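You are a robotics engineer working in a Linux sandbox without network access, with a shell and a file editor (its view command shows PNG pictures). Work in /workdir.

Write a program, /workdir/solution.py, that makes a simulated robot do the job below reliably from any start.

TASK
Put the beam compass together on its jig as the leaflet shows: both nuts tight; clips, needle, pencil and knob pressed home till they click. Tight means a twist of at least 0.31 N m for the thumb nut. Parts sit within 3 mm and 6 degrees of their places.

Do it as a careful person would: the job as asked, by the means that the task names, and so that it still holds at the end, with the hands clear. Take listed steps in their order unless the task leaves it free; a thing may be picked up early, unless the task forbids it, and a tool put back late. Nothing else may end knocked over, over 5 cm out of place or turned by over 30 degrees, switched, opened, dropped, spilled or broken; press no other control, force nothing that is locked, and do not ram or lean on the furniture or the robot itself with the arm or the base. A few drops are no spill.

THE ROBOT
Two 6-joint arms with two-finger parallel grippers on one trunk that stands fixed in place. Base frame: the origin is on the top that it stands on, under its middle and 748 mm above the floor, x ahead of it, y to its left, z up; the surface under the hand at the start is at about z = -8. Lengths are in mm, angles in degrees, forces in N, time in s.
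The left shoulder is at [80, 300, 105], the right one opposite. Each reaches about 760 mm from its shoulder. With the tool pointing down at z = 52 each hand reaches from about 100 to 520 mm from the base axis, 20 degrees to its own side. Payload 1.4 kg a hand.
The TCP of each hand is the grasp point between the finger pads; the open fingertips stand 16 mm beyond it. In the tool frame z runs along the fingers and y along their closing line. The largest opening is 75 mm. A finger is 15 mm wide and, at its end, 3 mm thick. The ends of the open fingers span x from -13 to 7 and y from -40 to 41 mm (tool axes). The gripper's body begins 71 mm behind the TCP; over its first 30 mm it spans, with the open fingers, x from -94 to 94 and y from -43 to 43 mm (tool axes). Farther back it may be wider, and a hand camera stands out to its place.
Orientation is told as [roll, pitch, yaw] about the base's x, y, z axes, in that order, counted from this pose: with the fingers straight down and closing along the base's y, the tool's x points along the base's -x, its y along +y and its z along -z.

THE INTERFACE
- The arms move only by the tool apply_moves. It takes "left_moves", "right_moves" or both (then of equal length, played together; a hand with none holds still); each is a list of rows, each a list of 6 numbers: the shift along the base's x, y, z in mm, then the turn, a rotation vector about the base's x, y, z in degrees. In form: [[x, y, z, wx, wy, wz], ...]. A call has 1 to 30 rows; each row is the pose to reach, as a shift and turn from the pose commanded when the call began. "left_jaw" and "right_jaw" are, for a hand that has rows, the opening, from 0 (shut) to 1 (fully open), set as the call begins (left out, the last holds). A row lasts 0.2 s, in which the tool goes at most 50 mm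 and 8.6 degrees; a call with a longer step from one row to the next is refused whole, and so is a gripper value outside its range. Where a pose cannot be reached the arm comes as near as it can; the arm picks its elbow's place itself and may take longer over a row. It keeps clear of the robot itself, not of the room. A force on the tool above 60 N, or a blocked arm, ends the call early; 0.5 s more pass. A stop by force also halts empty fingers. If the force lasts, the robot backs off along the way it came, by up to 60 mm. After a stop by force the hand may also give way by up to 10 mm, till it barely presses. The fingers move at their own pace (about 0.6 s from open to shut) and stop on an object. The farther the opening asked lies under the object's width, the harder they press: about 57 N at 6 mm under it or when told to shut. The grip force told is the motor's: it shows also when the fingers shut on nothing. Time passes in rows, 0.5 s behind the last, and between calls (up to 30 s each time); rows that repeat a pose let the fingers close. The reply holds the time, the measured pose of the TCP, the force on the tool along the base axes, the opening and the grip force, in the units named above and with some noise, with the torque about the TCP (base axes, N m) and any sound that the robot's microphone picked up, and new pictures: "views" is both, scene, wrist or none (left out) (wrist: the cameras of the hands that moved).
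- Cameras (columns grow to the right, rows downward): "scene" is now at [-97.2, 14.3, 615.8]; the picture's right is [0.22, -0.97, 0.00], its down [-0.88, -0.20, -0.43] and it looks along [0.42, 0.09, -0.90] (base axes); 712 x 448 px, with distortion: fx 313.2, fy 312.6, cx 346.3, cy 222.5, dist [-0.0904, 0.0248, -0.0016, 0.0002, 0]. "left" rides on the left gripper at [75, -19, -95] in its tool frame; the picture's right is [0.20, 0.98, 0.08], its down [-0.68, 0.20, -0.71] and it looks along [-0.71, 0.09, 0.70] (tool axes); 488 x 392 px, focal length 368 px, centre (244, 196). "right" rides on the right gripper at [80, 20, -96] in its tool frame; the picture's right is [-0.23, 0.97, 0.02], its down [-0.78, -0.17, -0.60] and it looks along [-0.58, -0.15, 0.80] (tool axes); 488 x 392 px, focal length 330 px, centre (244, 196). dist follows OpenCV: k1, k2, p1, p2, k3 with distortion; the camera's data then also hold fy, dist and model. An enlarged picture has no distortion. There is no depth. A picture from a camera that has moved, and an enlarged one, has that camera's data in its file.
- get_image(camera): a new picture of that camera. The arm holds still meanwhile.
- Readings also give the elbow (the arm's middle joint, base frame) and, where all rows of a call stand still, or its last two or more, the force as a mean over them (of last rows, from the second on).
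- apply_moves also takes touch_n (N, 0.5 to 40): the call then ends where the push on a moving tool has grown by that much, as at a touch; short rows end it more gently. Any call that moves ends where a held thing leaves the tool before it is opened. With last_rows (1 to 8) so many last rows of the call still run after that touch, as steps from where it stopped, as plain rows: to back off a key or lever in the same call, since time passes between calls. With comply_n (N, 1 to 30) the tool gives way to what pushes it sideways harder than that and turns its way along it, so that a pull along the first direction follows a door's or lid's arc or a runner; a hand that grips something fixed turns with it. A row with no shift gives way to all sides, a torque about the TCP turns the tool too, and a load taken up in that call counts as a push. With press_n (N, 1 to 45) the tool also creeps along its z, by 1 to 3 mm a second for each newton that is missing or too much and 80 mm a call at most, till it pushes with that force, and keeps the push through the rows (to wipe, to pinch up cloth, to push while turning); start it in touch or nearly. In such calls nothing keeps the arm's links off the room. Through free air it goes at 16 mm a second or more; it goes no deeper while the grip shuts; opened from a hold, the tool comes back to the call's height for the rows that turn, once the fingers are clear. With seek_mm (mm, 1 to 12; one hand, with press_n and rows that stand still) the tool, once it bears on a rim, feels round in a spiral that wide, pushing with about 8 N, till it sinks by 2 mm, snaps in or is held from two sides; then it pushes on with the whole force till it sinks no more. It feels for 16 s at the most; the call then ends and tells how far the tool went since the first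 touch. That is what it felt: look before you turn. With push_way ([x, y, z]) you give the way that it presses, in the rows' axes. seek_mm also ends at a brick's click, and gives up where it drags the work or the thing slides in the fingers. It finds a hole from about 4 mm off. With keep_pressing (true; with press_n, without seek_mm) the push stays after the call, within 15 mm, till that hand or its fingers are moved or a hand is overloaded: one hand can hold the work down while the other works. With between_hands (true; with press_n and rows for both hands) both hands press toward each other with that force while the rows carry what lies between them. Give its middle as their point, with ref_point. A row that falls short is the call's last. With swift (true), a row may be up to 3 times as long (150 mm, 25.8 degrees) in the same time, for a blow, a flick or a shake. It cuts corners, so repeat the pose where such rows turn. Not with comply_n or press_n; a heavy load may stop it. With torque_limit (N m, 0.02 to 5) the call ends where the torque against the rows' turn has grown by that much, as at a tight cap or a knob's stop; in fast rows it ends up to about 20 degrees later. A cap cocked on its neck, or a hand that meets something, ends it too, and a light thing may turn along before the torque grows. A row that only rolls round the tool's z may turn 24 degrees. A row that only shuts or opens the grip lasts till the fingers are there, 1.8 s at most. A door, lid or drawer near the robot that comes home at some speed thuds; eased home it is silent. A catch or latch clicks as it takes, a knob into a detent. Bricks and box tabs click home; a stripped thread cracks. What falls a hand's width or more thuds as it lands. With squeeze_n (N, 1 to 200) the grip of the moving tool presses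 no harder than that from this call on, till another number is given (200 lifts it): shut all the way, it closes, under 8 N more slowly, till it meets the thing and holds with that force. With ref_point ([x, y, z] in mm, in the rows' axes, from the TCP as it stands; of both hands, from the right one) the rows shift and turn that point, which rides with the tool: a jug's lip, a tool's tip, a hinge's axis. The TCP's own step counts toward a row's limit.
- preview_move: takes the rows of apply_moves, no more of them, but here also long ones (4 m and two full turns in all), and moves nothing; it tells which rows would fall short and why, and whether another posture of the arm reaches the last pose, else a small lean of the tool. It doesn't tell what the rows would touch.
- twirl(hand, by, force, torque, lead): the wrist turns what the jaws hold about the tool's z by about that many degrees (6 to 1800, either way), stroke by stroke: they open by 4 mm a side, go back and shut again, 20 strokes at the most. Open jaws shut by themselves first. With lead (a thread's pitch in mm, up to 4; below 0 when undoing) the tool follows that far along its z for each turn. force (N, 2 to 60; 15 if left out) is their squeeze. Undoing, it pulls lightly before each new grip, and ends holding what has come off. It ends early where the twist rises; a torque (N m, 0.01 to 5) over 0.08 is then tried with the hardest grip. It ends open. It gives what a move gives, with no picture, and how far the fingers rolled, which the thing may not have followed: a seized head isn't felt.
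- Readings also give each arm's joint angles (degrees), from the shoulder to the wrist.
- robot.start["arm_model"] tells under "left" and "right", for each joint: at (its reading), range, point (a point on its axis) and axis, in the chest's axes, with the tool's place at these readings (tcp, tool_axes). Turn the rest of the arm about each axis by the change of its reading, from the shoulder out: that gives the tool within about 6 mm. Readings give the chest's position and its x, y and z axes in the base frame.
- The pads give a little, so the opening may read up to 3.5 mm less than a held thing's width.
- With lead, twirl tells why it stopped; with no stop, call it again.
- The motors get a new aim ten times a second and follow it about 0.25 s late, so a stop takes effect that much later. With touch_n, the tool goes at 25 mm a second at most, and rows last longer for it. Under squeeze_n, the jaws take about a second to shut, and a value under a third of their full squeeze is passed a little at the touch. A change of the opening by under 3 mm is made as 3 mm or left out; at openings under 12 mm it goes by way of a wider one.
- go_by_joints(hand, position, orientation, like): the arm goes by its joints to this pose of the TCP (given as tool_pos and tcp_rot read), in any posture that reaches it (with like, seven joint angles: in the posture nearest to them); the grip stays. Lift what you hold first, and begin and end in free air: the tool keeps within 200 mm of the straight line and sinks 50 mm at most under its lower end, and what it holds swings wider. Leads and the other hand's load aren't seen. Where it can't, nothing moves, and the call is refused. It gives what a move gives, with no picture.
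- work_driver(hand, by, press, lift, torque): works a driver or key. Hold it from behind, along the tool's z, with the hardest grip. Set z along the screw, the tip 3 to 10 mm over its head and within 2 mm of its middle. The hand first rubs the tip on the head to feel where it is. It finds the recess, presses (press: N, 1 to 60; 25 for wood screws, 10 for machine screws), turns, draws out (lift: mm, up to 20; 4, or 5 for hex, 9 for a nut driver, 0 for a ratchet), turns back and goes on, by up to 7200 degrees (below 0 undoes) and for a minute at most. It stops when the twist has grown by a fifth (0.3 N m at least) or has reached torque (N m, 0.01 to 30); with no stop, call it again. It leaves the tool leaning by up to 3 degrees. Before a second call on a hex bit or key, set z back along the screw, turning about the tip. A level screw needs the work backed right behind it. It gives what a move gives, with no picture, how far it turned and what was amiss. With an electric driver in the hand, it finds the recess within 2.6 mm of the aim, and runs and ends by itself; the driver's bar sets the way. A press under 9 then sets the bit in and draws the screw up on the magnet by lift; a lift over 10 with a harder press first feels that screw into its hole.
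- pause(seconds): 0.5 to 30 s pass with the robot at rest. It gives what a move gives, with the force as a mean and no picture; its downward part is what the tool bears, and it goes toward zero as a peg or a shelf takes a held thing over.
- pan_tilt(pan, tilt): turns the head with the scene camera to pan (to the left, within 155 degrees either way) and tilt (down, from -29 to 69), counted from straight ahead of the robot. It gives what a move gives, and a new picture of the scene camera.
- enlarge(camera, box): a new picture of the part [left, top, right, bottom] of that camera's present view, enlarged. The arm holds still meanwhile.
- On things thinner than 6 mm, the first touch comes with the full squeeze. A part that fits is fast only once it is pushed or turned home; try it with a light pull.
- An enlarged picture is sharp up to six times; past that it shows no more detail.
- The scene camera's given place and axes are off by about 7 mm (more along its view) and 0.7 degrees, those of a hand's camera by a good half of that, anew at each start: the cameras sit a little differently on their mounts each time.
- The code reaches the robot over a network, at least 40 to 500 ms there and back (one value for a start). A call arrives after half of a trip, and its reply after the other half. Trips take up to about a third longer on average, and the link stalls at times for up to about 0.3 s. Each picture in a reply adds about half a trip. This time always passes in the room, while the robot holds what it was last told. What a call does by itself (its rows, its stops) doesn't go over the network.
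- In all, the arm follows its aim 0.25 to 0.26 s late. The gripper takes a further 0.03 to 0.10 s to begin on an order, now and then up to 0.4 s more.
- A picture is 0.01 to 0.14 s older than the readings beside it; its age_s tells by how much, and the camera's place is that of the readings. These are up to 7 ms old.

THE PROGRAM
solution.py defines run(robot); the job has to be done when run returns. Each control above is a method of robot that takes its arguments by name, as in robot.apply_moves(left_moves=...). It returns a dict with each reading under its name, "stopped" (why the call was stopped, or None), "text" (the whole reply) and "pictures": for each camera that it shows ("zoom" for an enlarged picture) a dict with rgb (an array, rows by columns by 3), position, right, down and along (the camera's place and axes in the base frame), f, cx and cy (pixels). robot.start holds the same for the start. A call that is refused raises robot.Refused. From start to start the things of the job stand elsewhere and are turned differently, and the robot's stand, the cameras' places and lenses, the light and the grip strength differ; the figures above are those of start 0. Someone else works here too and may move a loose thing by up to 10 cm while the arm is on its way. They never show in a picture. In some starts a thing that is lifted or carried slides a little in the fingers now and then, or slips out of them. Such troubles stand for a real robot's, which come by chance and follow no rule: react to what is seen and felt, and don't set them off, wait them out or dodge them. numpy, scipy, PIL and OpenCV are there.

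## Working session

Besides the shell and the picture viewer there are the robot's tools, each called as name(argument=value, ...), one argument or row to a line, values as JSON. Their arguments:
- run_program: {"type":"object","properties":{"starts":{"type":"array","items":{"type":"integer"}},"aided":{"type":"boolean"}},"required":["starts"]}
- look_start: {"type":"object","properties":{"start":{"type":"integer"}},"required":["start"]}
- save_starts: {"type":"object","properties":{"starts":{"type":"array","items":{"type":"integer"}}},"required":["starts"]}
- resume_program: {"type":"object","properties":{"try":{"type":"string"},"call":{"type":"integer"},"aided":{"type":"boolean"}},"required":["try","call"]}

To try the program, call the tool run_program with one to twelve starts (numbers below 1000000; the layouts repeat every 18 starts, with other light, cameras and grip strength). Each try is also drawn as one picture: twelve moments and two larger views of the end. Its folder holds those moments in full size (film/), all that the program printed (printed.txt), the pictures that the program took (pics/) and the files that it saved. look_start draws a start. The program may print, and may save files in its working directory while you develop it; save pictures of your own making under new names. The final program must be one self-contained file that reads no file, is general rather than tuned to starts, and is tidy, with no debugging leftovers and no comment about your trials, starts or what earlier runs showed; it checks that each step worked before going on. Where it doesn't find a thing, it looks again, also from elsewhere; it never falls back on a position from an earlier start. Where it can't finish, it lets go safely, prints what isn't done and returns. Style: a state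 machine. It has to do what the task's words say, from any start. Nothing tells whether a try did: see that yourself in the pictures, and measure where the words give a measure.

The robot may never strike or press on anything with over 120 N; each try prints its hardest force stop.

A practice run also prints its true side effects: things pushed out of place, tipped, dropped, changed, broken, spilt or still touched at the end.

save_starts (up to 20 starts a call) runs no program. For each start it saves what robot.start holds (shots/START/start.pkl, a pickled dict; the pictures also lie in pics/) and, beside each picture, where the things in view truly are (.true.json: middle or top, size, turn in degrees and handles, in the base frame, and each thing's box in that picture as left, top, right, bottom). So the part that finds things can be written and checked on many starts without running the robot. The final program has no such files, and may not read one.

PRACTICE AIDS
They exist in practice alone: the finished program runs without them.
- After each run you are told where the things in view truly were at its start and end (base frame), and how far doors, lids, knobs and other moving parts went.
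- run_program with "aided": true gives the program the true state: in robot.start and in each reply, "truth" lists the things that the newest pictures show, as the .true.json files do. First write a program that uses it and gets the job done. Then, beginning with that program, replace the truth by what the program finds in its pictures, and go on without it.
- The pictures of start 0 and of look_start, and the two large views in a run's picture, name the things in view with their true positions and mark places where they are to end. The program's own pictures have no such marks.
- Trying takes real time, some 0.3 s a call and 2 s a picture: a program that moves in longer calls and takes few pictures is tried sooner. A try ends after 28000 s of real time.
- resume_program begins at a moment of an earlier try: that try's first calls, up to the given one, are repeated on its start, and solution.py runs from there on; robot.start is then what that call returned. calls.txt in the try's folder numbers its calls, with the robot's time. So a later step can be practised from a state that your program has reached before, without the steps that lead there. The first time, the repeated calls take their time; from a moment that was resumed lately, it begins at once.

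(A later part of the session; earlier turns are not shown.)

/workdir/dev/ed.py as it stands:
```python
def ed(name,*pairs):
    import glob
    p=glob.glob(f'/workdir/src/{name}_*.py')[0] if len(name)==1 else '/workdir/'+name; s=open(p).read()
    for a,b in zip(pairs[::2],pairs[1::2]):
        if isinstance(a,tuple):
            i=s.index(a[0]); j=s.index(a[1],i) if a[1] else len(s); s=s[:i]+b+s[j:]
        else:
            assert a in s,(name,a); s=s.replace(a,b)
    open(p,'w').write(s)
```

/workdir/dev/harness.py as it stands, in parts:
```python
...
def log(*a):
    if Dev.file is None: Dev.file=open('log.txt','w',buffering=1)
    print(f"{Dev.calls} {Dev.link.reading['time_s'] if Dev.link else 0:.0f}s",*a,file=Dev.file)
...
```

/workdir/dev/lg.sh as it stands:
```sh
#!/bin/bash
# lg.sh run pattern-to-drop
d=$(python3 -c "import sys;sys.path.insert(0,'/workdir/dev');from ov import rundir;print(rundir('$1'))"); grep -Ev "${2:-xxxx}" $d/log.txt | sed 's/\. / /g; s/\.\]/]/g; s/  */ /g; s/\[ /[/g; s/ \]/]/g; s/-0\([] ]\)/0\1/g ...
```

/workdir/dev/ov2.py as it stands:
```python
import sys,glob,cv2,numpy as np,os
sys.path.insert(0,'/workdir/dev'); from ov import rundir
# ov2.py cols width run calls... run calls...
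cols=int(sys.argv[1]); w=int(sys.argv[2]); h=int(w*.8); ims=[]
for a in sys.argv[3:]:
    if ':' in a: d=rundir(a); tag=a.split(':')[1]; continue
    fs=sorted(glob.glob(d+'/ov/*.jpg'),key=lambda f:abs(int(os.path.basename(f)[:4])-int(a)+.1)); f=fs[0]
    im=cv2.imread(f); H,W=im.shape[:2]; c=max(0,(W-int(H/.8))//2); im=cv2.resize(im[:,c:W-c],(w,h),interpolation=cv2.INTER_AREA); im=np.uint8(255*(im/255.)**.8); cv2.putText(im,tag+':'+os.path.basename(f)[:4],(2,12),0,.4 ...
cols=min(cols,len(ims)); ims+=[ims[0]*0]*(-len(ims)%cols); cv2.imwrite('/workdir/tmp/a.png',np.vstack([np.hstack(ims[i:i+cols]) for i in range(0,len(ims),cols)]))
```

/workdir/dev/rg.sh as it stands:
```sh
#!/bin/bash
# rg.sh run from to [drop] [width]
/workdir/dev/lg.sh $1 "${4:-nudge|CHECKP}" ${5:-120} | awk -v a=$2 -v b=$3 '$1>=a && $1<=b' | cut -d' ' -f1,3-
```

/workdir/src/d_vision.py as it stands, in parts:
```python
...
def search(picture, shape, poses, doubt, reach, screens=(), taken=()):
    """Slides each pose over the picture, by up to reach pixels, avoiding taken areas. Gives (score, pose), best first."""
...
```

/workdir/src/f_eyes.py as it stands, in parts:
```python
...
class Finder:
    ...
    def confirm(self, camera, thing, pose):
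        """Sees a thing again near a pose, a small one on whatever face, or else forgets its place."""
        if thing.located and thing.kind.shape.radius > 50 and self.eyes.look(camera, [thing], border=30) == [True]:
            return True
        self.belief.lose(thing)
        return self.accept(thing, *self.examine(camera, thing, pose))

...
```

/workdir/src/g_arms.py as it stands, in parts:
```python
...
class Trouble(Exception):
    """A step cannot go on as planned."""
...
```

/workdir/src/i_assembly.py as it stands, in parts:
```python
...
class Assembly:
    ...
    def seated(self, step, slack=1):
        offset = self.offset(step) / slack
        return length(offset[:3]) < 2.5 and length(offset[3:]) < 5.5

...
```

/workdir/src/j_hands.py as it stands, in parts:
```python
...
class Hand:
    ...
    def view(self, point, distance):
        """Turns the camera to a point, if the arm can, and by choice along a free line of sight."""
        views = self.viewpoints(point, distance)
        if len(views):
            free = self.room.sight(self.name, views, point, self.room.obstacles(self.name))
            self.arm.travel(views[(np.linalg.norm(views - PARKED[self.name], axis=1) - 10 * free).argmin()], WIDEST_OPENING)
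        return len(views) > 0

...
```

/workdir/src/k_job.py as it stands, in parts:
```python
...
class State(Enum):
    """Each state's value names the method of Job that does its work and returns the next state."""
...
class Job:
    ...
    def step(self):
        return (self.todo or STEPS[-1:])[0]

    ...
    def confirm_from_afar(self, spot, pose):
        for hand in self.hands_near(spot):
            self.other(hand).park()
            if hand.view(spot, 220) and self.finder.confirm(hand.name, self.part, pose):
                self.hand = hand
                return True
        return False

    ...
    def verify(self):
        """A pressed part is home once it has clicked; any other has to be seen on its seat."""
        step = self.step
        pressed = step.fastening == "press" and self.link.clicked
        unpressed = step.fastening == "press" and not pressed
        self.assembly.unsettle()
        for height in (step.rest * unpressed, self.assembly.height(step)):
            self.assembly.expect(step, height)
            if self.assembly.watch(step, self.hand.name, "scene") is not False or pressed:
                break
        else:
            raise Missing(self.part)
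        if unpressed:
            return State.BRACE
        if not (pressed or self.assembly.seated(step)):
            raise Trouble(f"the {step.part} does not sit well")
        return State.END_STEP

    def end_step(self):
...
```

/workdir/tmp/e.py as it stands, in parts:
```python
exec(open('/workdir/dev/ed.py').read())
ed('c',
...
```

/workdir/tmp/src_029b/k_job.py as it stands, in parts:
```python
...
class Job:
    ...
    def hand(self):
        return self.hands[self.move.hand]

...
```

```bash
cd /workdir && dev/rg.sh 049:194 745 1300 'nudge|see .* (jig|nut|pad|knob|needle h|pencil h|head|beam)|miss|aim|push|CHECKPOINT (take|recover)' 110 | head -150
```

```text
745 PLAN clip 1 right insert cost 2.0 open 35 lean 28/0 cpu 0.6
746 see right clip 1 True [0.67 e0.81 b0.81 c1.00 sh0.79 su2] d 0.6mm 2.0deg
747 see scene clip 1 True [0.84 e0.85 b0.86 c0.96 sh0.61 su1] d 0.3mm 0.3deg
747 VERIFY clip 1 [0 0.1 0.2 1.1 -1.6 -1.2]
747 CHECKPOINT choose_step clip 2 cpu 88
750 tipped [-0.3 0.1 0.2 0.5 0.3 0]
751 tipped [0 -0.2 0.2 0.3 -0.4 0]
751 CHECKPOINT choose_step clip 2 cpu 88
753 see scene clip 2 True [0.88 e0.89 b0.89 c0.98 sh0.94 su0] d 0.6mm 0.1deg
758 see right pencil True [0.86 e0.89 b0.91 c0.95 sh0.60 su2] d 0.7mm 2.2deg
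759 exam right clip 2 0.82 [135 -190 10] up [-1 0 0]
759 see right clip 2 True [0.83 e0.83 b0.83 c1.00 sh1.00 su0] d 0.0mm 0.0deg
759 exam settle clip 2 [-0.4 0.1 0.5]
759 PLAN clip 2 right set_down cost 42.0 open 35 lean 23/15 cpu 10.9
760 preview right hand would fall short: row 8 (row 8: the arm would meet the robot's body; short by 25.
761 preview right hand would fall short: row 8 (row 8: the arm would meet the robot's body; short by 25.
763 PLAN clip 2 right set_down cost 42.0 open 35 lean 104/15 cpu 6.3
763 CHECKPOINT choose_step pencil cpu 105
765 see scene pencil None d 0.0mm 0.0deg
770 see right clip 2 None [0.99 e0.99 b0.99 c1.00 sh0.04 su0] d 0.0mm 0.0deg
771 see right pencil True [0.84 e0.86 b0.87 c0.94 sh0.75 su2] d 0.6mm 0.9deg
771 exam settle pencil [0 0 0]
771 PLAN pencil right slide cost 2.3 open 31 lean 8/7 cpu 0.4
773 PLAN pencil right slide cost 2.2 open 31 lean 8/8 cpu 0.2
776 see right clip 2 None [0.95 e0.95 b0.95 c1.00 sh0.06 su0] d 0.0mm 0.0deg
777 see right pencil True [0.85 e0.86 b0.87 c0.96 sh0.75 su1] d 0.1mm 0.7deg
779 see right pencil True [0.90 e0.91 b0.91 c0.98 sh0.73 su1] d 0.4mm 0.8deg
781 see right pencil True [0.92 e0.94 b0.94 c0.98 sh0.71 su2] d 0.7mm 0.1deg
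788 CHECKPOINT choose_step clip 2 cpu 106
790 see scene clip 2 True [0.82 e0.82 b0.83 c1.00 sh1.00 su1] d 3.2mm 1.0deg
795 see right pencil True [0.71 e0.81 b0.89 c0.70 sh0.72 su1] d 1.8mm 1.4deg
796 TROUBLE approach the clip 2 is not where it was
798 CHECKPOINT choose_step clip 2 cpu 113
799 tipped [-0.2 0.1 0.4 0.5 0.2 0]
800 tipped [-0.1 -0.2 0.1 0.8 0.2 0]
800 CHECKPOINT choose_step clip 2 cpu 113
808 exam scene clip 2 0.84 [195 -213 13] up [-1 0 0]
809 exam scene clip 2 0 [251 -229 11] up [0 1 0.3]
810 exam scene clip 2 0.19 [234 -109 22] up [-0.2 1 -0.1]
811 exam scene clip 2 0.0 [258 -73 23] up [0 -0.4 -0.9]
812 exam scene clip 2 -0.1 [277 -180 7] up [0.3 1 -0.1]
812 see scene clip 2 True [0.83 e0.83 b0.83 c1.00 sh1.00 su0] d 0.3mm 0.0deg
817 see right pencil True [0.72 e0.80 b0.87 c0.77 sh0.73 su0] d 0.3mm 0.9deg
818 TROUBLE approach the clip 2 is not where it was
820 CHECKPOINT choose_step clip 2 cpu 125
821 tipped [-0.2 0.1 0.5 0.5 0.3 0]
822 tipped [-0.1 -0.2 0.1 0.8 0.6 0]
822 CHECKPOINT choose_step clip 2 cpu 125
830 exam scene clip 2 0.84 [195 -213 13] up [-1 0 0]
831 exam scene clip 2 0 [255 -231 8] up [0 1 0]
832 exam scene clip 2 0 [258 -91 25] up [0.5 0.9 0]
833 exam scene clip 2 0.18 [233 -109 22] up [-0.2 1 -0.1]
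834 exam scene clip 2 0 [252 -229 11] up [0 0.3 1]
842 exam scene clip 2 0.14 [178 186 11] up [-0.4 0.9 0.1]
843 exam scene clip 2 0.09 [377 227 11] up [0.1 -0.3 -0.9]
845 exam scene clip 2 0 [249 -563 8] up [0 1 0]
846 exam scene clip 2 0.06 [374 -476 13] up [-0.1 0.9 0.4]
848 exam scene clip 2 0.17 [232 154 21] up [0.2 1 -0.2]
864 exam scene clip 2 -0.0 [392 561 4] up [-0.9 -0.1 -0.3]
865 exam scene clip 2 -0.09 [385 557 4] up [0.1 0.3 1]
866 exam scene clip 2 0 [331 610 8] up [0 1 0]
867 exam scene clip 2 0 [288 483 8] up [0 1 0]
869 exam scene clip 2 0.07 [374 -477 13] up [-0.1 -0.7 -0.7]
869 see scene clip 2 True [0.84 e0.84 b0.84 c1.00 sh1.00 su0] d 0.2mm 0.0deg
874 see right pencil True [0.72 e0.81 b0.90 c0.73 sh0.73 su1] d 0.3mm 1.1deg
875 TROUBLE approach the clip 2 is not where it was
877 CHECKPOINT choose_step clip 2 cpu 144
879 tipped [-0.1 0.3 0.6 0.7 0 0]
880 tipped [0.2 -0.5 0.5 -0.3 -1.4 0]
880 CHECKPOINT choose_step clip 2 cpu 144
890 exam scene clip 2 0.82 [195 -213 13] up [-1 0 0]
891 exam scene clip 2 0 [254 -230 9] up [0 1 0]
892 exam scene clip 2 0.18 [233 -108 25] up [-0.2 1 0]
893 exam scene clip 2 -0.11 [248 -72 26] up [0 -0.1 -1]
894 exam scene clip 2 0 [253 -230 13] up [0 0.3 1]
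902 exam scene clip 2 0.14 [178 187 11] up [-0.4 0.9 0.1]
903 exam scene clip 2 0.1 [378 227 11] up [0.1 -0.3 -0.9]
904 exam scene clip 2 0.15 [226 153 28] up [0.2 1 0]
906 exam scene clip 2 0 [246 -561 9] up [0 1 0]
907 exam scene clip 2 0.07 [377 -479 9] up [-0.1 -0.7 -0.7]
925 exam scene clip 2 0.16 [383 555 11] up [0.1 1 0.3]
926 exam scene clip 2 0.17 [386 557 8] up [0.1 0.9 0.3]
927 exam scene clip 2 0 [332 611 9] up [0 1 0]
928 exam scene clip 2 0 [286 480 12] up [0 1 0.3]
929 exam scene clip 2 0 [82 299 9] up [0 1 0]
932 exam left clip 2 0.78 [197 -214 10] up [-1 0 0]
936 exam right clip 2 0.82 [198 -214 10] up [-1 0 0]
940 exam left clip 2 0.81 [197 -214 11] up [-1 0 0]
941 exam left clip 2 0.8 [197 -214 11] up [-1 0 0]
945 exam right clip 2 0.09 [414 -186 11] up [0.2 1 0]
946 exam right clip 2 0.07 [404 -186 13] up [0.2 1 0]
947 exam right clip 2 -0.07 [406 -174 19] up [-0.2 1 0]
948 exam right clip 2 0.02 [303 -322 8] up [0.3 1 -0.1]
949 exam right clip 2 0.03 [346 -321 11] up [-0.3 -0.1 0.9]
953 exam left clip 2 0.15 [405 -281 9] up [0 0.9 0.5]
954 exam left clip 2 0 [518 -216 9] up [0 1 0]
955 exam left clip 2 0.04 [158 -587 11] up [0.1 1 0.2]
956 exam left clip 2 0.12 [176 -587 10] up [-1 0.3 -0.1]
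957 exam left clip 2 0.09 [336 -679 9] up [-1 -0.2 -0.1]
961 exam right clip 2 0.17 [270 -114 25] up [-0.2 1 -0.2]
962 exam right clip 2 -0.07 [380 -183 11] up [-0.3 0 0.9]
963 exam right clip 2 0.04 [376 -183 15] up [-0.3 0 1]
964 exam right clip 2 0 [433 -216 11] up [0 0 1]
968 exam left clip 2 0 [443 -346 11] up [0 0 1]
969 exam left clip 2 0 [271 -160 11] up [0 1 -0.3]
970 exam left clip 2 0 [425 -322 13] up [0 0.3 1]
971 exam left clip 2 0 [446 -371 13] up [-0.3 0 1]
972 exam left clip 2 -0.03 [398 -278 8] up [0 0.1 -1]
976 exam right clip 2 -0.04 [248 -526 9] up [-0.1 0.8 0.5]
977 exam right clip 2 0.04 [182 -607 14] up [-0.9 0.2 0.4]
978 exam right clip 2 0.02 [133 -544 13] up [-1 -0.3 0]
979 exam right clip 2 0.06 [299 -669 7] up [0.1 -0.4 -0.9]
980 exam right clip 2 -0.05 [132 -598 7] up [-0.3 -0.2 0.9]
984 exam left clip 2 0.27 [181 155 24] up [-0.5 0 0.9]
985 exam left clip 2 0.15 [189 105 19] up [-0.3 0.2 0.9]
986 exam left clip 2 0.28 [268 155 21] up [0.1 0.3 0.9]
987 exam left clip 2 0 [346 43 11] up [0 0 1]
988 exam left clip 2 0 [351 66 10] up [0 0 -1]
992 exam right clip 2 0.0 [435 482 10] up [0.1 0.9 0.4]
993 exam right clip 2 0.19 [191 150 16] up [0.4 0.9 -0.1]
994 exam right clip 2 0.05 [355 439 23] up [0.3 0.9 0.4]
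995 exam right clip 2 -0.03 [228 28 20] up [-0.9 0.4 0]
996 exam right clip 2 0.08 [362 451 12] up [-0.3 0 -1]
996 TROUBLE locate the clip 2 was not found
1001 CHECKPOINT choose_step clip 2 cpu 180
1002 tipped [0 0.3 0.4 0.7 -0.6 0]
1004 tipped [0.1 -0.4 0.3 -0.1 -1.2 0]
1004 CHECKPOINT choose_step clip 2 cpu 180
1012 exam scene clip 2 0.82 [196 -211 14] up [-1 0 0]
1012 see scene clip 2 True [0.83 e0.83 b0.83 c0.99 sh1.00 su0] d 0.1mm 0.0deg
1017 see right pencil True [0.69 e0.77 b0.84 c0.76 sh0.72 su0] d 0.2mm 0.5deg
1018 TROUBLE approach the clip 2 is not where it was
1020 CHECKPOINT choose_step clip 2 cpu 189
1021 tipped [-0.2 0.2 0.6 0.5 0.6 0]
1022 tipped [0 -0.2 0.3 0.6 0 0]
1022 CHECKPOINT choose_step clip 2 cpu 189
1030 exam scene clip 2 0.82 [196 -211 14] up [-1 0 0]
1031 exam scene clip 2 0 [253 -226 9] up [0 1 0]
1032 exam scene clip 2 0 [266 -85 38] up [-0.2 -0.5 0.8]
1033 exam scene clip 2 0 [262 -84 28] up [-0.9 0 0.3]
1034 exam scene clip 2 0 [273 -83 26] up [0 1 0.3]
1034 see scene clip 2 True [0.82 e0.82 b0.82 c0.99 sh1.00 su0] d 0.3mm 0.0deg
1039 see right pencil True [0.70 e0.80 b0.88 c0.70 sh0.73 su1] d 0.4mm 0.6deg
1040 TROUBLE approach the clip 2 is not where it was
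1042 CHECKPOINT choose_step clip 2 cpu 199
1043 tipped [-0.2 0.2 0.7 0.5 0.3 0]
1044 tipped [0.1 -0.2 0.3 0.7 -0.4 0]
1044 CHECKPOINT choose_step clip 2 cpu 199
1052 exam scene clip 2 0.83 [195 -211 14] up [-1 0 0]
1053 exam scene clip 2 0 [252 -226 9] up [0 1 0]
```

```bash
cd /workdir && python3 - <<'E'
exec(open('/workdir/dev/ed.py').read())
ed('k','''            if hand.view(spot, 220) and self.finder.confirm(hand.name, self.part, pose):
''','''            in_view = any(hand.view(spot, distance) for distance in (220, 275, 330, 400))
            if in_view and self.finder.confirm(hand.name, self.part, pose):
''','''        if unpressed:
            return State.BRACE
        if not (pressed or self.assembly.seated(step)):
            raise Trouble(f"the {step.part} does not sit well")
        return State.END_STEP
''','''        if not (pressed or (self.assembly.entered if unpressed else self.assembly.seated)(step)):
            raise Trouble(f"the {step.part} does not sit well")
        return State.BRACE if unpressed else State.END_STEP
''')
E
cat exp/why.py; python3 exp/why.py 049:194@788; dev/rg.sh 049:188 560 700 'nudge|see .* (jig|nut|pad|knob|needle h|pencil h|head|beam)|aim|push|CHECKPOINT (take|recover)' 110 | head -90
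```

```text
exec(open('/workdir/dev/off.py').read())
def why(J):
    B=J.belief; t=J.part; s=J.step; P=Planner(J.room,t,s.lift,J.attempt.shunned)
    if t.carrier in HANDS: P.add_present_grip()
    O=P.options(P.pose@P.twins); G=P.options(J.assembly.seat(s)@P.twins); print(t.name,t.carrier,carry(inverse(J.room.table()),J.eyes.corners(t))[:,2].min().round(1),B.pose(t)[:3,3].round(),'up',B.pose(t)[2,:3].round(2))
    for side,h in enumerate(HANDS):
      for nm,Q in(('at',O),('goal',G)):
        o=[]
        for i in np.argsort(Q.costs[side].ravel())[:5*len(P.twins):len(P.twins)]:
            v,g=np.unravel_index(i,Q.costs[side].shape)
            if Q.costs[side,v,g]<np.inf:
                q=B.joints_to_reach(h,Q.tools[v,g])[0]; pr=J.room.hand_probes(h,P.widths[g]+8); gs=[J.room.gaps(h,q,pr,[ob],5)[0] for ob in P.obstacles]; k=np.argmin(gs); nmz=[x.name for x in J.things.values() if x.kind.shape is P.obstacles[k][0]]
                o.append(f"{Q.costs[side,v,g]:.0f}/{angle_between(Q.tools[v,g][:3,2],-Z):.0f}d/{gs[k]:.0f}{(nmz or ['fix'])[0][:8]}")
        print('  ',h,nm,*o)
for a in sys.argv[1:]:
    r,c=a.split('@'); c=int(c) if c else max(int(f[:-4]) for f in os.listdir(rundir(r)+'/ck')); print(a,end=' '); why(load(r,c))
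049:194@788 clip 2 None 7.8 [ 189. -206.    9.] up [-1.  0.  0.]
   left at 1/23d/-10beam boa 2/30d/-11pencil 3/38d/-9beam boa 4/23d/-12pencil 5/30d/-9beam boa
   left goal 0/0d/-1beam 0/0d/-1nut 1 0/7d/-1beam 0/8d/3nut 1 0/7d/-4nut 1
   right at 1/8d/-9beam boa 1/7d/-9beam boa 1/0d/-16pencil 1/0d/-17pencil 1/15d/-10beam boa
   right goal 1/15d/14jig 1/22d/6nut 1 2/15d/-2beam 2/22d/-2beam 2/30d/2nut 1
563 see right clip 2 True [0.87 e0.88 b0.88 c1.00 sh0.75 su1] d 1.2mm 0.3deg
564 exam right clip 1 0.64 [233 -137 -1] up [-0.2 0 1]
564 see right clip 1 True [0.66 e0.70 b0.71 c0.85 sh0.63 su0] [0.66 e0.70 b0.71 c0.85 sh0.63 su0] d 1.0m
564 exam settle clip 1 [-4.8 1.3 2.8]
564 PLAN clip 1 right insert cost 19.3 open 37 lean 52/53 cpu 8.8
568 PLAN clip 1 right insert cost 8.6 open 37 lean 23/23 cpu 2.9
571 see right clip 2 True [0.71 e0.73 b0.73 c0.99 sh0.34 su3] d 0.2mm 1.4deg
572 see right clip 1 True [0.44 e0.51 b0.52 c0.76 sh0.68 su9] [0.60 e0.64 b0.66 c0.82 sh0.54 su1] d 1.5m
574 see right clip 1 True [0.55 e0.60 b0.60 c0.81 sh0.53 su1] [0.56 e0.61 b0.61 c0.81 sh0.54 su0] d 0.5m
574 miss [-0.6 0.98 1.07 -0.64 -0.08 0.04] F [-1.6 -1.1 -0.3]
576 see right clip 1 False [0.49 e0.54 b0.55 c0.79 sh0.41 su3] [0.56 e0.61 b0.64 c0.83 sh0.40 su5] d 0.0
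577 see right clip 1 True [0.57 e0.62 b0.62 c0.87 sh0.42 su5] [0.54 e0.58 b0.59 c0.84 sh0.23 su1] d 5.3m
577 miss [-1.39 -2.13 3.05 5.36 -0.06 1.75] F [0.3 -1.6 0.6]
579 see right clip 1 None [0.45 e0.48 b0.50 c0.83 sh0.17 su1] d 0.0mm 0.0deg
579 miss [-0.5 -0.04 0.32 0.58 -0.45 -0.19] F [0.4 0.8 -0.8]
582 see right clip 1 False [0.15 e0.27 b0.28 c0.90 sh0.58 su3] [0.18 e0.29 b0.30 c0.81 sh0.74 su6] d 0.0
583 see right clip 1 True [0.45 e0.65 b0.65 c1.00 sh0.35 su32] [0.46 e0.64 b0.64 c1.00 sh0.35 su27] d 15
584 PLAN clip 1 right insert cost 3.9 open 0 lean 23/39 cpu 0.0
584 CHECKPOINT carry clip 1 cpu 56
588 see right clip 1 True [0.55 e0.66 b0.66 c1.00 sh0.36 su1] [0.54 e0.66 b0.66 c1.00 sh0.35 su1] d 0.8m
588 CHECKPOINT insert clip 1 cpu 57
589 see right clip 1 True [0.52 e0.63 b0.63 c1.00 sh0.38 su0] [0.52 e0.64 b0.64 c1.00 sh0.39 su1] d 0.1m
590 see scene clip 1 False [-0.10 e0.06 b0.07 c0.33 sh0.89 su3] [0.09 e0.30 b0.30 c0.83 sh0.78 su46] d 0
592 see scene clip 1 False [0.03 e0.24 b0.29 c0.65 sh0.79 su13] [0.14 e0.33 b0.33 c0.85 sh0.78 su41] d 0
593 see right clip 1 True [0.53 e0.65 b0.65 c1.00 sh0.37 su0] [0.53 e0.65 b0.65 c1.00 sh0.37 su0] d 0.1m
593 miss [-0.27 -1.36 2.44 0.3 0.38 -0.18] F [2.6 0 1.6]
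595 see right clip 1 False [0.49 e0.61 b0.61 c1.00 sh0.37 su0] [0.52 e0.64 b0.64 c1.00 sh0.38 su0] d 0.0
596 see right clip 1 True [0.52 e0.64 b0.64 c1.00 sh0.37 su0] [0.50 e0.62 b0.62 c1.00 sh0.38 su0] d 0.3m
596 miss [-0.33 -0.6 -0.2 0.74 0.42 -0.3] F [1 0.3 1.1]
598 see right clip 1 True [0.55 e0.66 b0.66 c1.00 sh0.37 su0] [0.55 e0.66 b0.66 c1.00 sh0.37 su0] d 0.0m
598 miss [-0.42 0.47 -0.14 0.99 0.45 -0.3] F [-1 0.9 -0.3]
600 see right clip 1 True [0.53 e0.64 b0.64 c1.00 sh0.38 su0] [0.54 e0.64 b0.64 c1.00 sh0.38 su0] d 0.1m
600 miss [-0.43 0.44 -0.17 0.96 0.45 -0.32] F [0.7 0.5 0.5]
602 see right clip 1 True [0.51 e0.62 b0.62 c1.00 sh0.38 su0] [0.52 e0.62 b0.62 c1.00 sh0.38 su0] d 0.0m
602 miss [-0.13 0.44 0.08 0.95 0.34 -0.32] F [2.1 -0.2 1.6]
604 see right clip 1 True [0.53 e0.64 b0.64 c1.00 sh0.36 su0] [0.55 e0.66 b0.66 c1.00 sh0.36 su1] d 0.0m
604 miss [-0.13 0.2 0.14 0.89 0.33 -0.31] F [1 0.4 0.7]
605 dip 12.3 12.1 [1.1 -0.2 1]
606 see right clip 1 True [0.52 e0.63 b0.63 c0.99 sh0.38 su0] [0.52 e0.63 b0.63 c0.99 sh0.38 su0] d 0.0m
606 INSERT clip 1 [0.2 -0.8 2.8 -2.4 -0.4 0.3]
608 PLACE clip 1 [0.2 -0.8 2.8 -2.4 -0.4 0.3]
609 see right clip 1 False [0.01 e0.03 b0.09 c0.00 sh0.96 su0] [0.06 e0.20 b0.41 c0.00 sh0.55 su18] d 0.
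610 see scene clip 1 False [0.07 e0.16 b0.33 c0.00 sh0.83 su10] [0.10 e0.17 b0.35 c0.00 sh0.82 su2] d 0.
611 see right clip 1 False [0.01 e0.03 b0.08 c0.00 sh0.97 su0] [0.02 e0.13 b0.29 c0.01 sh0.68 su19] d 0.
612 see scene clip 1 False [0.07 e0.16 b0.33 c0.00 sh0.83 su9] [0.10 e0.18 b0.35 c0.00 sh0.83 su2] d 0.0
612 TROUBLE verify the clip 1 is not where it should be
617 CHECKPOINT choose_step clip 1 cpu 58
618 tipped [0 -0.4 0.5 -1.3 -0.9 0]
619 tipped [-0.1 -0.4 0.2 -1.2 -0.9 0]
619 CHECKPOINT choose_step clip 1 cpu 59
623 exam scene clip 1 0.08 [330 -83 89] up [0.1 0 1]
628 exam scene clip 1 0.12 [324 -114 24] up [-0.3 0.9 -0.1]
629 exam scene clip 1 0.1 [177 212 7] up [-0.4 0.9 0.2]
630 exam scene clip 1 0 [320 -64 23] up [0 0 1]
631 exam scene clip 1 -0.01 [371 240 5] up [-0.1 1 -0.1]
632 exam scene clip 1 0.08 [233 169 8] up [0.1 1 -0.1]
638 exam scene clip 1 0.74 [448 -272 -1] up [-1 0 0]
639 exam scene clip 1 0 [316 -352 5] up [0 1 0]
640 exam scene clip 1 0.12 [67 -295 8] up [-0.4 0 0.9]
641 exam scene clip 1 0.11 [221 -234 6] up [0.3 0.9 0.1]
642 exam scene clip 1 0 [69 -385 6] up [0 0 1]
642 see scene clip 1 True [0.75 e0.77 b0.79 c0.94 sh1.00 su0] d 0.2mm 0.2deg
649 see right leaflet None d 0.0mm 0.0deg
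650 exam right clip 1 0.84 [442 -270 9] up [-1 -0.1 -0.1]
650 see right clip 1 True [0.87 e0.87 b0.87 c1.00 sh1.00 su0] d 0.1mm 0.2deg
650 exam settle clip 1 [-1.6 0.1 -2.1]
650 PLAN clip 1 right insert cost 23.1 open 41 lean 48/45 cpu 5.4
654 PLAN clip 1 right insert cost 17.9 open 37 lean 31/60 cpu 3.3
657 see right leaflet None d 0.0mm 0.0deg
658 see right clip 1 True [0.75 e0.78 b0.78 c0.95 sh1.00 su6] d 1.4mm 0.4deg
660 see right clip 1 True [0.63 e0.66 b0.67 c0.91 sh1.00 su5] [0.74 e0.78 b0.78 c0.95 sh1.00 su7] d 1.0m
660 miss [-0.74 -0.21 0.37 1.63 0.08 1.07] F [0.6 1 1.1]
662 see right clip 1 True [0.56 e0.59 b0.60 c0.95 sh1.00 su5] [0.68 e0.70 b0.70 c0.97 sh1.00 su5] d 1.4m
662 miss [2.18 -3.07 0.4 2.69 0.14 1.85] F [4.8 3.2 0.2]
664 see right clip 1 True [0.60 e0.62 b0.62 c0.97 sh1.00 su3] [0.62 e0.62 b0.63 c0.98 sh1.00 su1] d 0.9m
664 miss [1.07 -0.37 -0.19 1.4 -0.08 0.32] F [3.5 1.6 -0.1]
666 see right clip 1 True [0.53 e0.55 b0.55 c0.97 sh1.00 su5] [0.62 e0.64 b0.64 c0.96 sh1.00 su3] d 1.7m
666 miss [-1.41 1.42 4.49 0.6 0.55 -0.44] F [4.3 1.8 0.4]
668 see right clip 1 True [0.61 e0.63 b0.64 c0.95 sh1.00 su3] [0.63 e0.65 b0.65 c0.97 sh1.00 su5] d 0.6m
668 miss [-2.97 1.52 3.64 0.15 0.03 0.04] F [1.3 2.1 1.1]
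670 see right clip 1 True [0.60 e0.62 b0.63 c0.95 sh1.00 su2] [0.59 e0.62 b0.62 c0.96 sh1.00 su7] d 0.5m
670 miss [-3.22 1.37 3.8 -0.16 0.32 -0.16] F [0.2 0.3 1.6]
672 see right clip 1 True [0.60 e0.61 b0.61 c0.95 sh1.00 su1] [0.61 e0.63 b0.63 c0.96 sh1.00 su5] d 0.4m
672 miss [-3.33 1.37 3.86 -0.18 0.35 -0.17] F [2.6 2.6 3.3]
675 see right clip 1 True [0.69 e0.78 b0.78 c0.92 sh0.82 su22] d 4.9mm 2.9deg
677 PLAN clip 1 right insert cost 11.8 open 0 lean 33/54 cpu 0.7
677 CHECKPOINT carry clip 1 cpu 76
679 see right clip 1 True [0.77 e0.80 b0.80 c0.97 sh0.81 su3] d 0.6mm 0.7deg
679 CHECKPOINT insert clip 1 cpu 76
680 see right clip 1 True [0.79 e0.79 b0.80 c1.00 sh0.81 su2] d 0.3mm 0.3deg
```

```bash
cd /workdir && cat > exp/sc.py <<'E'
import glob,re,collections
tot=collections.Counter()
for d in sorted(glob.glob('/workdir/runs/04[0-9]_*')):
    try: L=open(d+'/log.txt').read().split('\n')
    except: continue
    for i,l in enumerate(L):
        m=re.search(r'CHECKPOINT insert (.*) cpu',l)
        if not m: continue
        p=m[1]; v=[]; end=''; ins=True
        for k in L[i+1:]:
            if ' INSERT ' in k: ins=False
            mm=re.search(rf'see scene {p} (\w+)',k)
            if mm and ins: v.append(mm[1][0])
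            if 'TROUBLE' in k: end=k.split('TROUBLE')[1][:50]; break
            if 'CHECKPOINT choose_step' in k: break
        tot[p.split()[0]]+=1
        if v.count('F')>=1 and 'T' not in v[:2] or (end and 'clip' in p): print(d[-12:],l.split()[0],p,''.join(v),end)
print(tot)
E
python3 exp/sc.py; dev/rg.sh 049:188 775 1200 'nudge|see |aim|push|miss|CHECKPOINT|tipped|exam .* (-?0(\.[0-4][0-9]*)?) \[' 110 | head -50
```

```text
040_start136 1017 needle hFhF 
040_start139 314 pad 2 FFFFF  place the pad 2 sticks on its way down
040_start139 387 pad 2 FF  place the pad 2 sticks on its way down
040_start139 928 clip 1 TT  press the left hand does not get into place
040_start139 1407 pencil hFhF 
040_start141 301 pad 1 FF 
040_start143 328 pad 1 FFFFF  insert the pad 1 does not enter
040_start143 375 pad 1 FFFFF  insert the pad 1 does not enter
040_start143 462 pad 1 FN 
040_start145 774 clip 2 TT  press the right arm did not get there: stopped in
041_start147 278 pad 1 NFNFF  insert the pad 1 does not enter
041_start147 335 pad 1 NFFFF  insert the pad 1 does not enter
041_start147 1208 clip 2 FF  verify the clip 2 is not where it should be
041_start148 718 clip 1 TT  press the left arm did not get there: out of reac
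041_start148 838 clip 1 NN  verify the clip 1 is not where it should be
041_start153 732 clip 1 TT  brace the right hand finds no grip on the beam
041_start158 279 pad 1 FF 
042_start148 1020 pencil hFhF 
042_start153 358 pad 2 FF 
042_start158 397 pad 1 FF 
047_start167 317 pad 1 FF 
047_start171 795 clip 1 TT  brace the right arm did not get there: out of rea
047_start177 269 pad 1 FF 
047_start177 1047 needle hFhThT 
047_start179 273 pad 1 FF 
049_start182 609 clip 1 TT  press the clip 1 did not click
049_start183 268 pad 1 NF 
049_start183 643 clip 1 FF  press the clip 1 did not click
049_start186 346 pad 2 FF 
049_start188 588 clip 1 FF  verify the clip 1 is not where it should be
049_start189 775 clip 1 NNNNN  press the right arm did not get there: stopped in
049_start193 331 pad 2 FF 
049_start193 703 clip 1 NN  press the right arm did not get there: stopped in
049_start196 284 pad 1 FF 
Counter({'pad': 100, 'nut': 92, 'needle': 91, 'pencil': 86, 'clip': 85, 'beam': 47, 'knob': 33})
776 PLAN clip 1 right insert cost 1.5 open 37 lean 22/0 cpu 0.5
778 VERIFY clip 1 [0.1 0 0.1 0.6 -2.1 1.5]
810 exam right clip 2 0.61 [383 -82 8] up [-0.4 0 0.9]
816 TROUBLE approach the clip 2 is not where it was
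845 exam right clip 2 0.75 [380 -80 4] up [-0.1 0.8 -0.6]
846 exam right clip 2 0.75 [377 -84 9] up [-0.1 1 0.3]
853 TROUBLE approach the clip 2 is not where it was
904 exam right clip 2 0.71 [381 -78 2] up [0 0 -1]
908 exam left clip 2 0.73 [383 -77 1] up [0 0 -1]
919 exam left clip 2 0.75 [381 -78 1] up [0 0 -1]
938 exam right clip 2 0.69 [437 6 17] up [-0.9 -0.4 -0.2]
952 exam right clip 2 -0.63 [482 53 33] up [-0.2 1 -0.1]
952 TROUBLE approach the clip 2 is not where it was
1011 exam left clip 2 0.73 [384 -78 5] up [0 0 -1]
1015 exam right clip 2 0.83 [385 -78 6] up [0 0 -1]
1016 exam right clip 2 0.82 [385 -78 6] up [0 0 -1]
1023 exam right clip 2 0.78 [385 -79 6] up [-0.1 0 -1]
1023 exam settle clip 2 [0 0 0.7]
1023 PLAN clip 2 right set_down cost 54.7 open 25 lean 13/15 cpu 11.6
1026 PLAN clip 2 left set_down cost 58.5 open 31 lean 8/8 cpu 9.3
1062 PLAN clip 2 left set_down cost 45.2 open 0 lean 7/8 cpu 6.4
1069 dip 7.9 5.5 [-2.2 2.6 1.2]
1086 exam right clip 2 0.82 [261 23 31] up [0 0 -1]
1086 exam settle clip 2 [0.4 -0.1 -1.4]
1086 PLAN clip 2 right set_down cost 40.3 open 37 lean 52/38 cpu 9.7
1088 PLAN clip 2 right set_down cost 41.2 open 37 lean 52/38 cpu 7.4
1118 PLAN clip 2 right set_down cost 30.1 open 0 lean 52/37 cpu 2.0
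1125 dip 5.2 3.3 [0.2 1.4 0.7]
1139 exam left clip 2 0.89 [391 161 3] up [-1 0 0]
1139 exam settle clip 2 [0.1 0 0]
1139 PLAN clip 2 left insert cost 14.2 open 37 lean 37/52 cpu 1.0
1141 PLAN clip 2 left insert cost 14.0 open 37 lean 37/52 cpu 0.1
1159 PLAN clip 2 left insert cost 9.5 open 0 lean 39/51 cpu 0.0
1176 dip 13.9 14.9 [-1.4 -2.9 1.2]
1179 INSERT clip 2 [0.1 -0.4 1.7 -2.9 0.8 -0.5]
1181 PLACE clip 2 [0.3 -0.4 1.8 -3 0.8 -0.5]
1183 VERIFY clip 2 [-0.1 0.1 1.6 0.6 1.3 0.5]
1195 PLAN clip 2 right insert cost 6.7 open 26 lean 24/0 cpu 0.5
```

```bash
cd /workdir && dev/rg.sh 049:188 778 856 'nudge|see .* (jig|nut|pad|knob|needle|pencil|head|beam)|aim|push|miss|tipped' 110 | head -60; python3 dev/ov2.py 3 520 049:188 810 815 852 1016 1023 1040; grep SURVEY runs/049_start188/log.txt | cut -c1-600
```

```text
778 see scene clip 1 True [0.76 e0.81 b0.83 c0.92 sh0.67 su5] d 0.6mm 0.6deg
778 VERIFY clip 1 [0.1 0 0.1 0.6 -2.1 1.5]
778 CHECKPOINT choose_step clip 2 cpu 80
782 CHECKPOINT choose_step clip 2 cpu 80
784 see scene clip 2 False [0.00 e0.00 b0.01 c0.00 sh1.00 su0] [0.00 e0.00 b0.01 c0.00 sh1.00 su0] d 0.0
789 exam scene clip 2 0 [321 -354 5] up [0 1 0]
790 exam scene clip 2 0.13 [290 -301 7] up [0 0.5 0.8]
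791 exam scene clip 2 0.09 [322 -115 24] up [-0.3 0.9 0]
792 exam scene clip 2 0.02 [66 -294 8] up [-0.1 0.4 0.9]
793 exam scene clip 2 0 [70 -388 5] up [0 1 0]
799 exam scene clip 2 0 [320 -354 5] up [0 1 0]
800 exam scene clip 2 0.13 [244 171 14] up [0.2 1 -0.2]
801 exam scene clip 2 0.13 [348 -541 11] up [-0.1 -0.6 -0.8]
802 exam scene clip 2 0.11 [176 212 8] up [-0.4 0.9 0.2]
803 exam scene clip 2 0.01 [380 241 5] up [-1 -0.1 0.3]
806 exam right clip 2 0.04 [224 -235 6] up [-0.4 -0.2 0.9]
807 exam right clip 2 0.07 [366 -195 8] up [-0.3 0.9 0]
808 exam right clip 2 0.14 [265 -131 29] up [0 0.9 0.4]
809 exam right clip 2 -0.04 [347 -110 34] up [-0.9 0 0.4]
810 exam right clip 2 0.61 [383 -82 8] up [-0.4 0 0.9]
810 see right clip 2 True [0.74 e0.77 b0.77 c1.00 sh0.27 su0] d 0.2mm 0.2deg
815 see right clip 1 True [0.77 e0.80 b0.80 c1.00 sh1.00 su8] d 0.2mm 0.6deg
816 TROUBLE approach the clip 2 is not where it was
816 CHECKPOINT recover clip 2 cpu 93
818 CHECKPOINT choose_step clip 2 cpu 93
820 CHECKPOINT choose_step clip 2 cpu 94
828 exam scene clip 2 0.09 [321 -115 25] up [-0.3 0.9 -0.1]
829 exam scene clip 2 0.11 [231 166 29] up [-0.2 0.3 -0.9]
830 exam scene clip 2 0.24 [279 94 27] up [0 0.8 0.5]
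831 exam scene clip 2 0.13 [219 -235 8] up [0.3 0.9 0.2]
832 exam scene clip 2 0 [271 -129 6] up [-0.1 1 0]
838 exam scene clip 2 0 [321 -354 5] up [0 1 0]
839 exam scene clip 2 0 [303 -295 5] up [0 1 0]
840 exam scene clip 2 0.12 [177 212 7] up [-0.4 0.9 0.1]
841 exam scene clip 2 -0.01 [372 239 4] up [-0.1 1 0.2]
842 exam scene clip 2 0.12 [257 172 25] up [0.2 1 0.1]
845 exam right clip 2 0.75 [380 -80 4] up [-0.1 0.8 -0.6]
846 exam right clip 2 0.75 [377 -84 9] up [-0.1 1 0.3]
846 see right clip 2 True [0.79 e0.79 b0.79 c1.00 sh0.69 su0] d 2.1mm 1.2deg
852 see left clip 1 True [0.80 e0.81 b0.81 c1.00 sh0.68 su3] d 0.2mm 0.1deg
853 TROUBLE approach the clip 2 is not where it was
853 CHECKPOINT recover clip 2 cpu 108
855 CHECKPOINT choose_step clip 2 cpu 108
41 14s SURVEY 1.051 jig[297.  29.  35.] leaflet[596.  46. 122.] beam board[ 390. -263.   21.] needle head[393. 143.  14.] pencil head[380. 301.  19.] pencil[ 272. -301.   63.] needle[ 257. -251.   57.] pad 1[267. 329.   9.] pad 2[278. 257.   8.] nut 1[196. 343.  -1.] nut 2[182. 119.  -6.] clip 1[ 239. -138.   -5.] clip 2[ 237. -137.   -2.] knob[425. -62.  -9.] beam[ 411. -315.    6.] head board[278. 294.  -7.]
```

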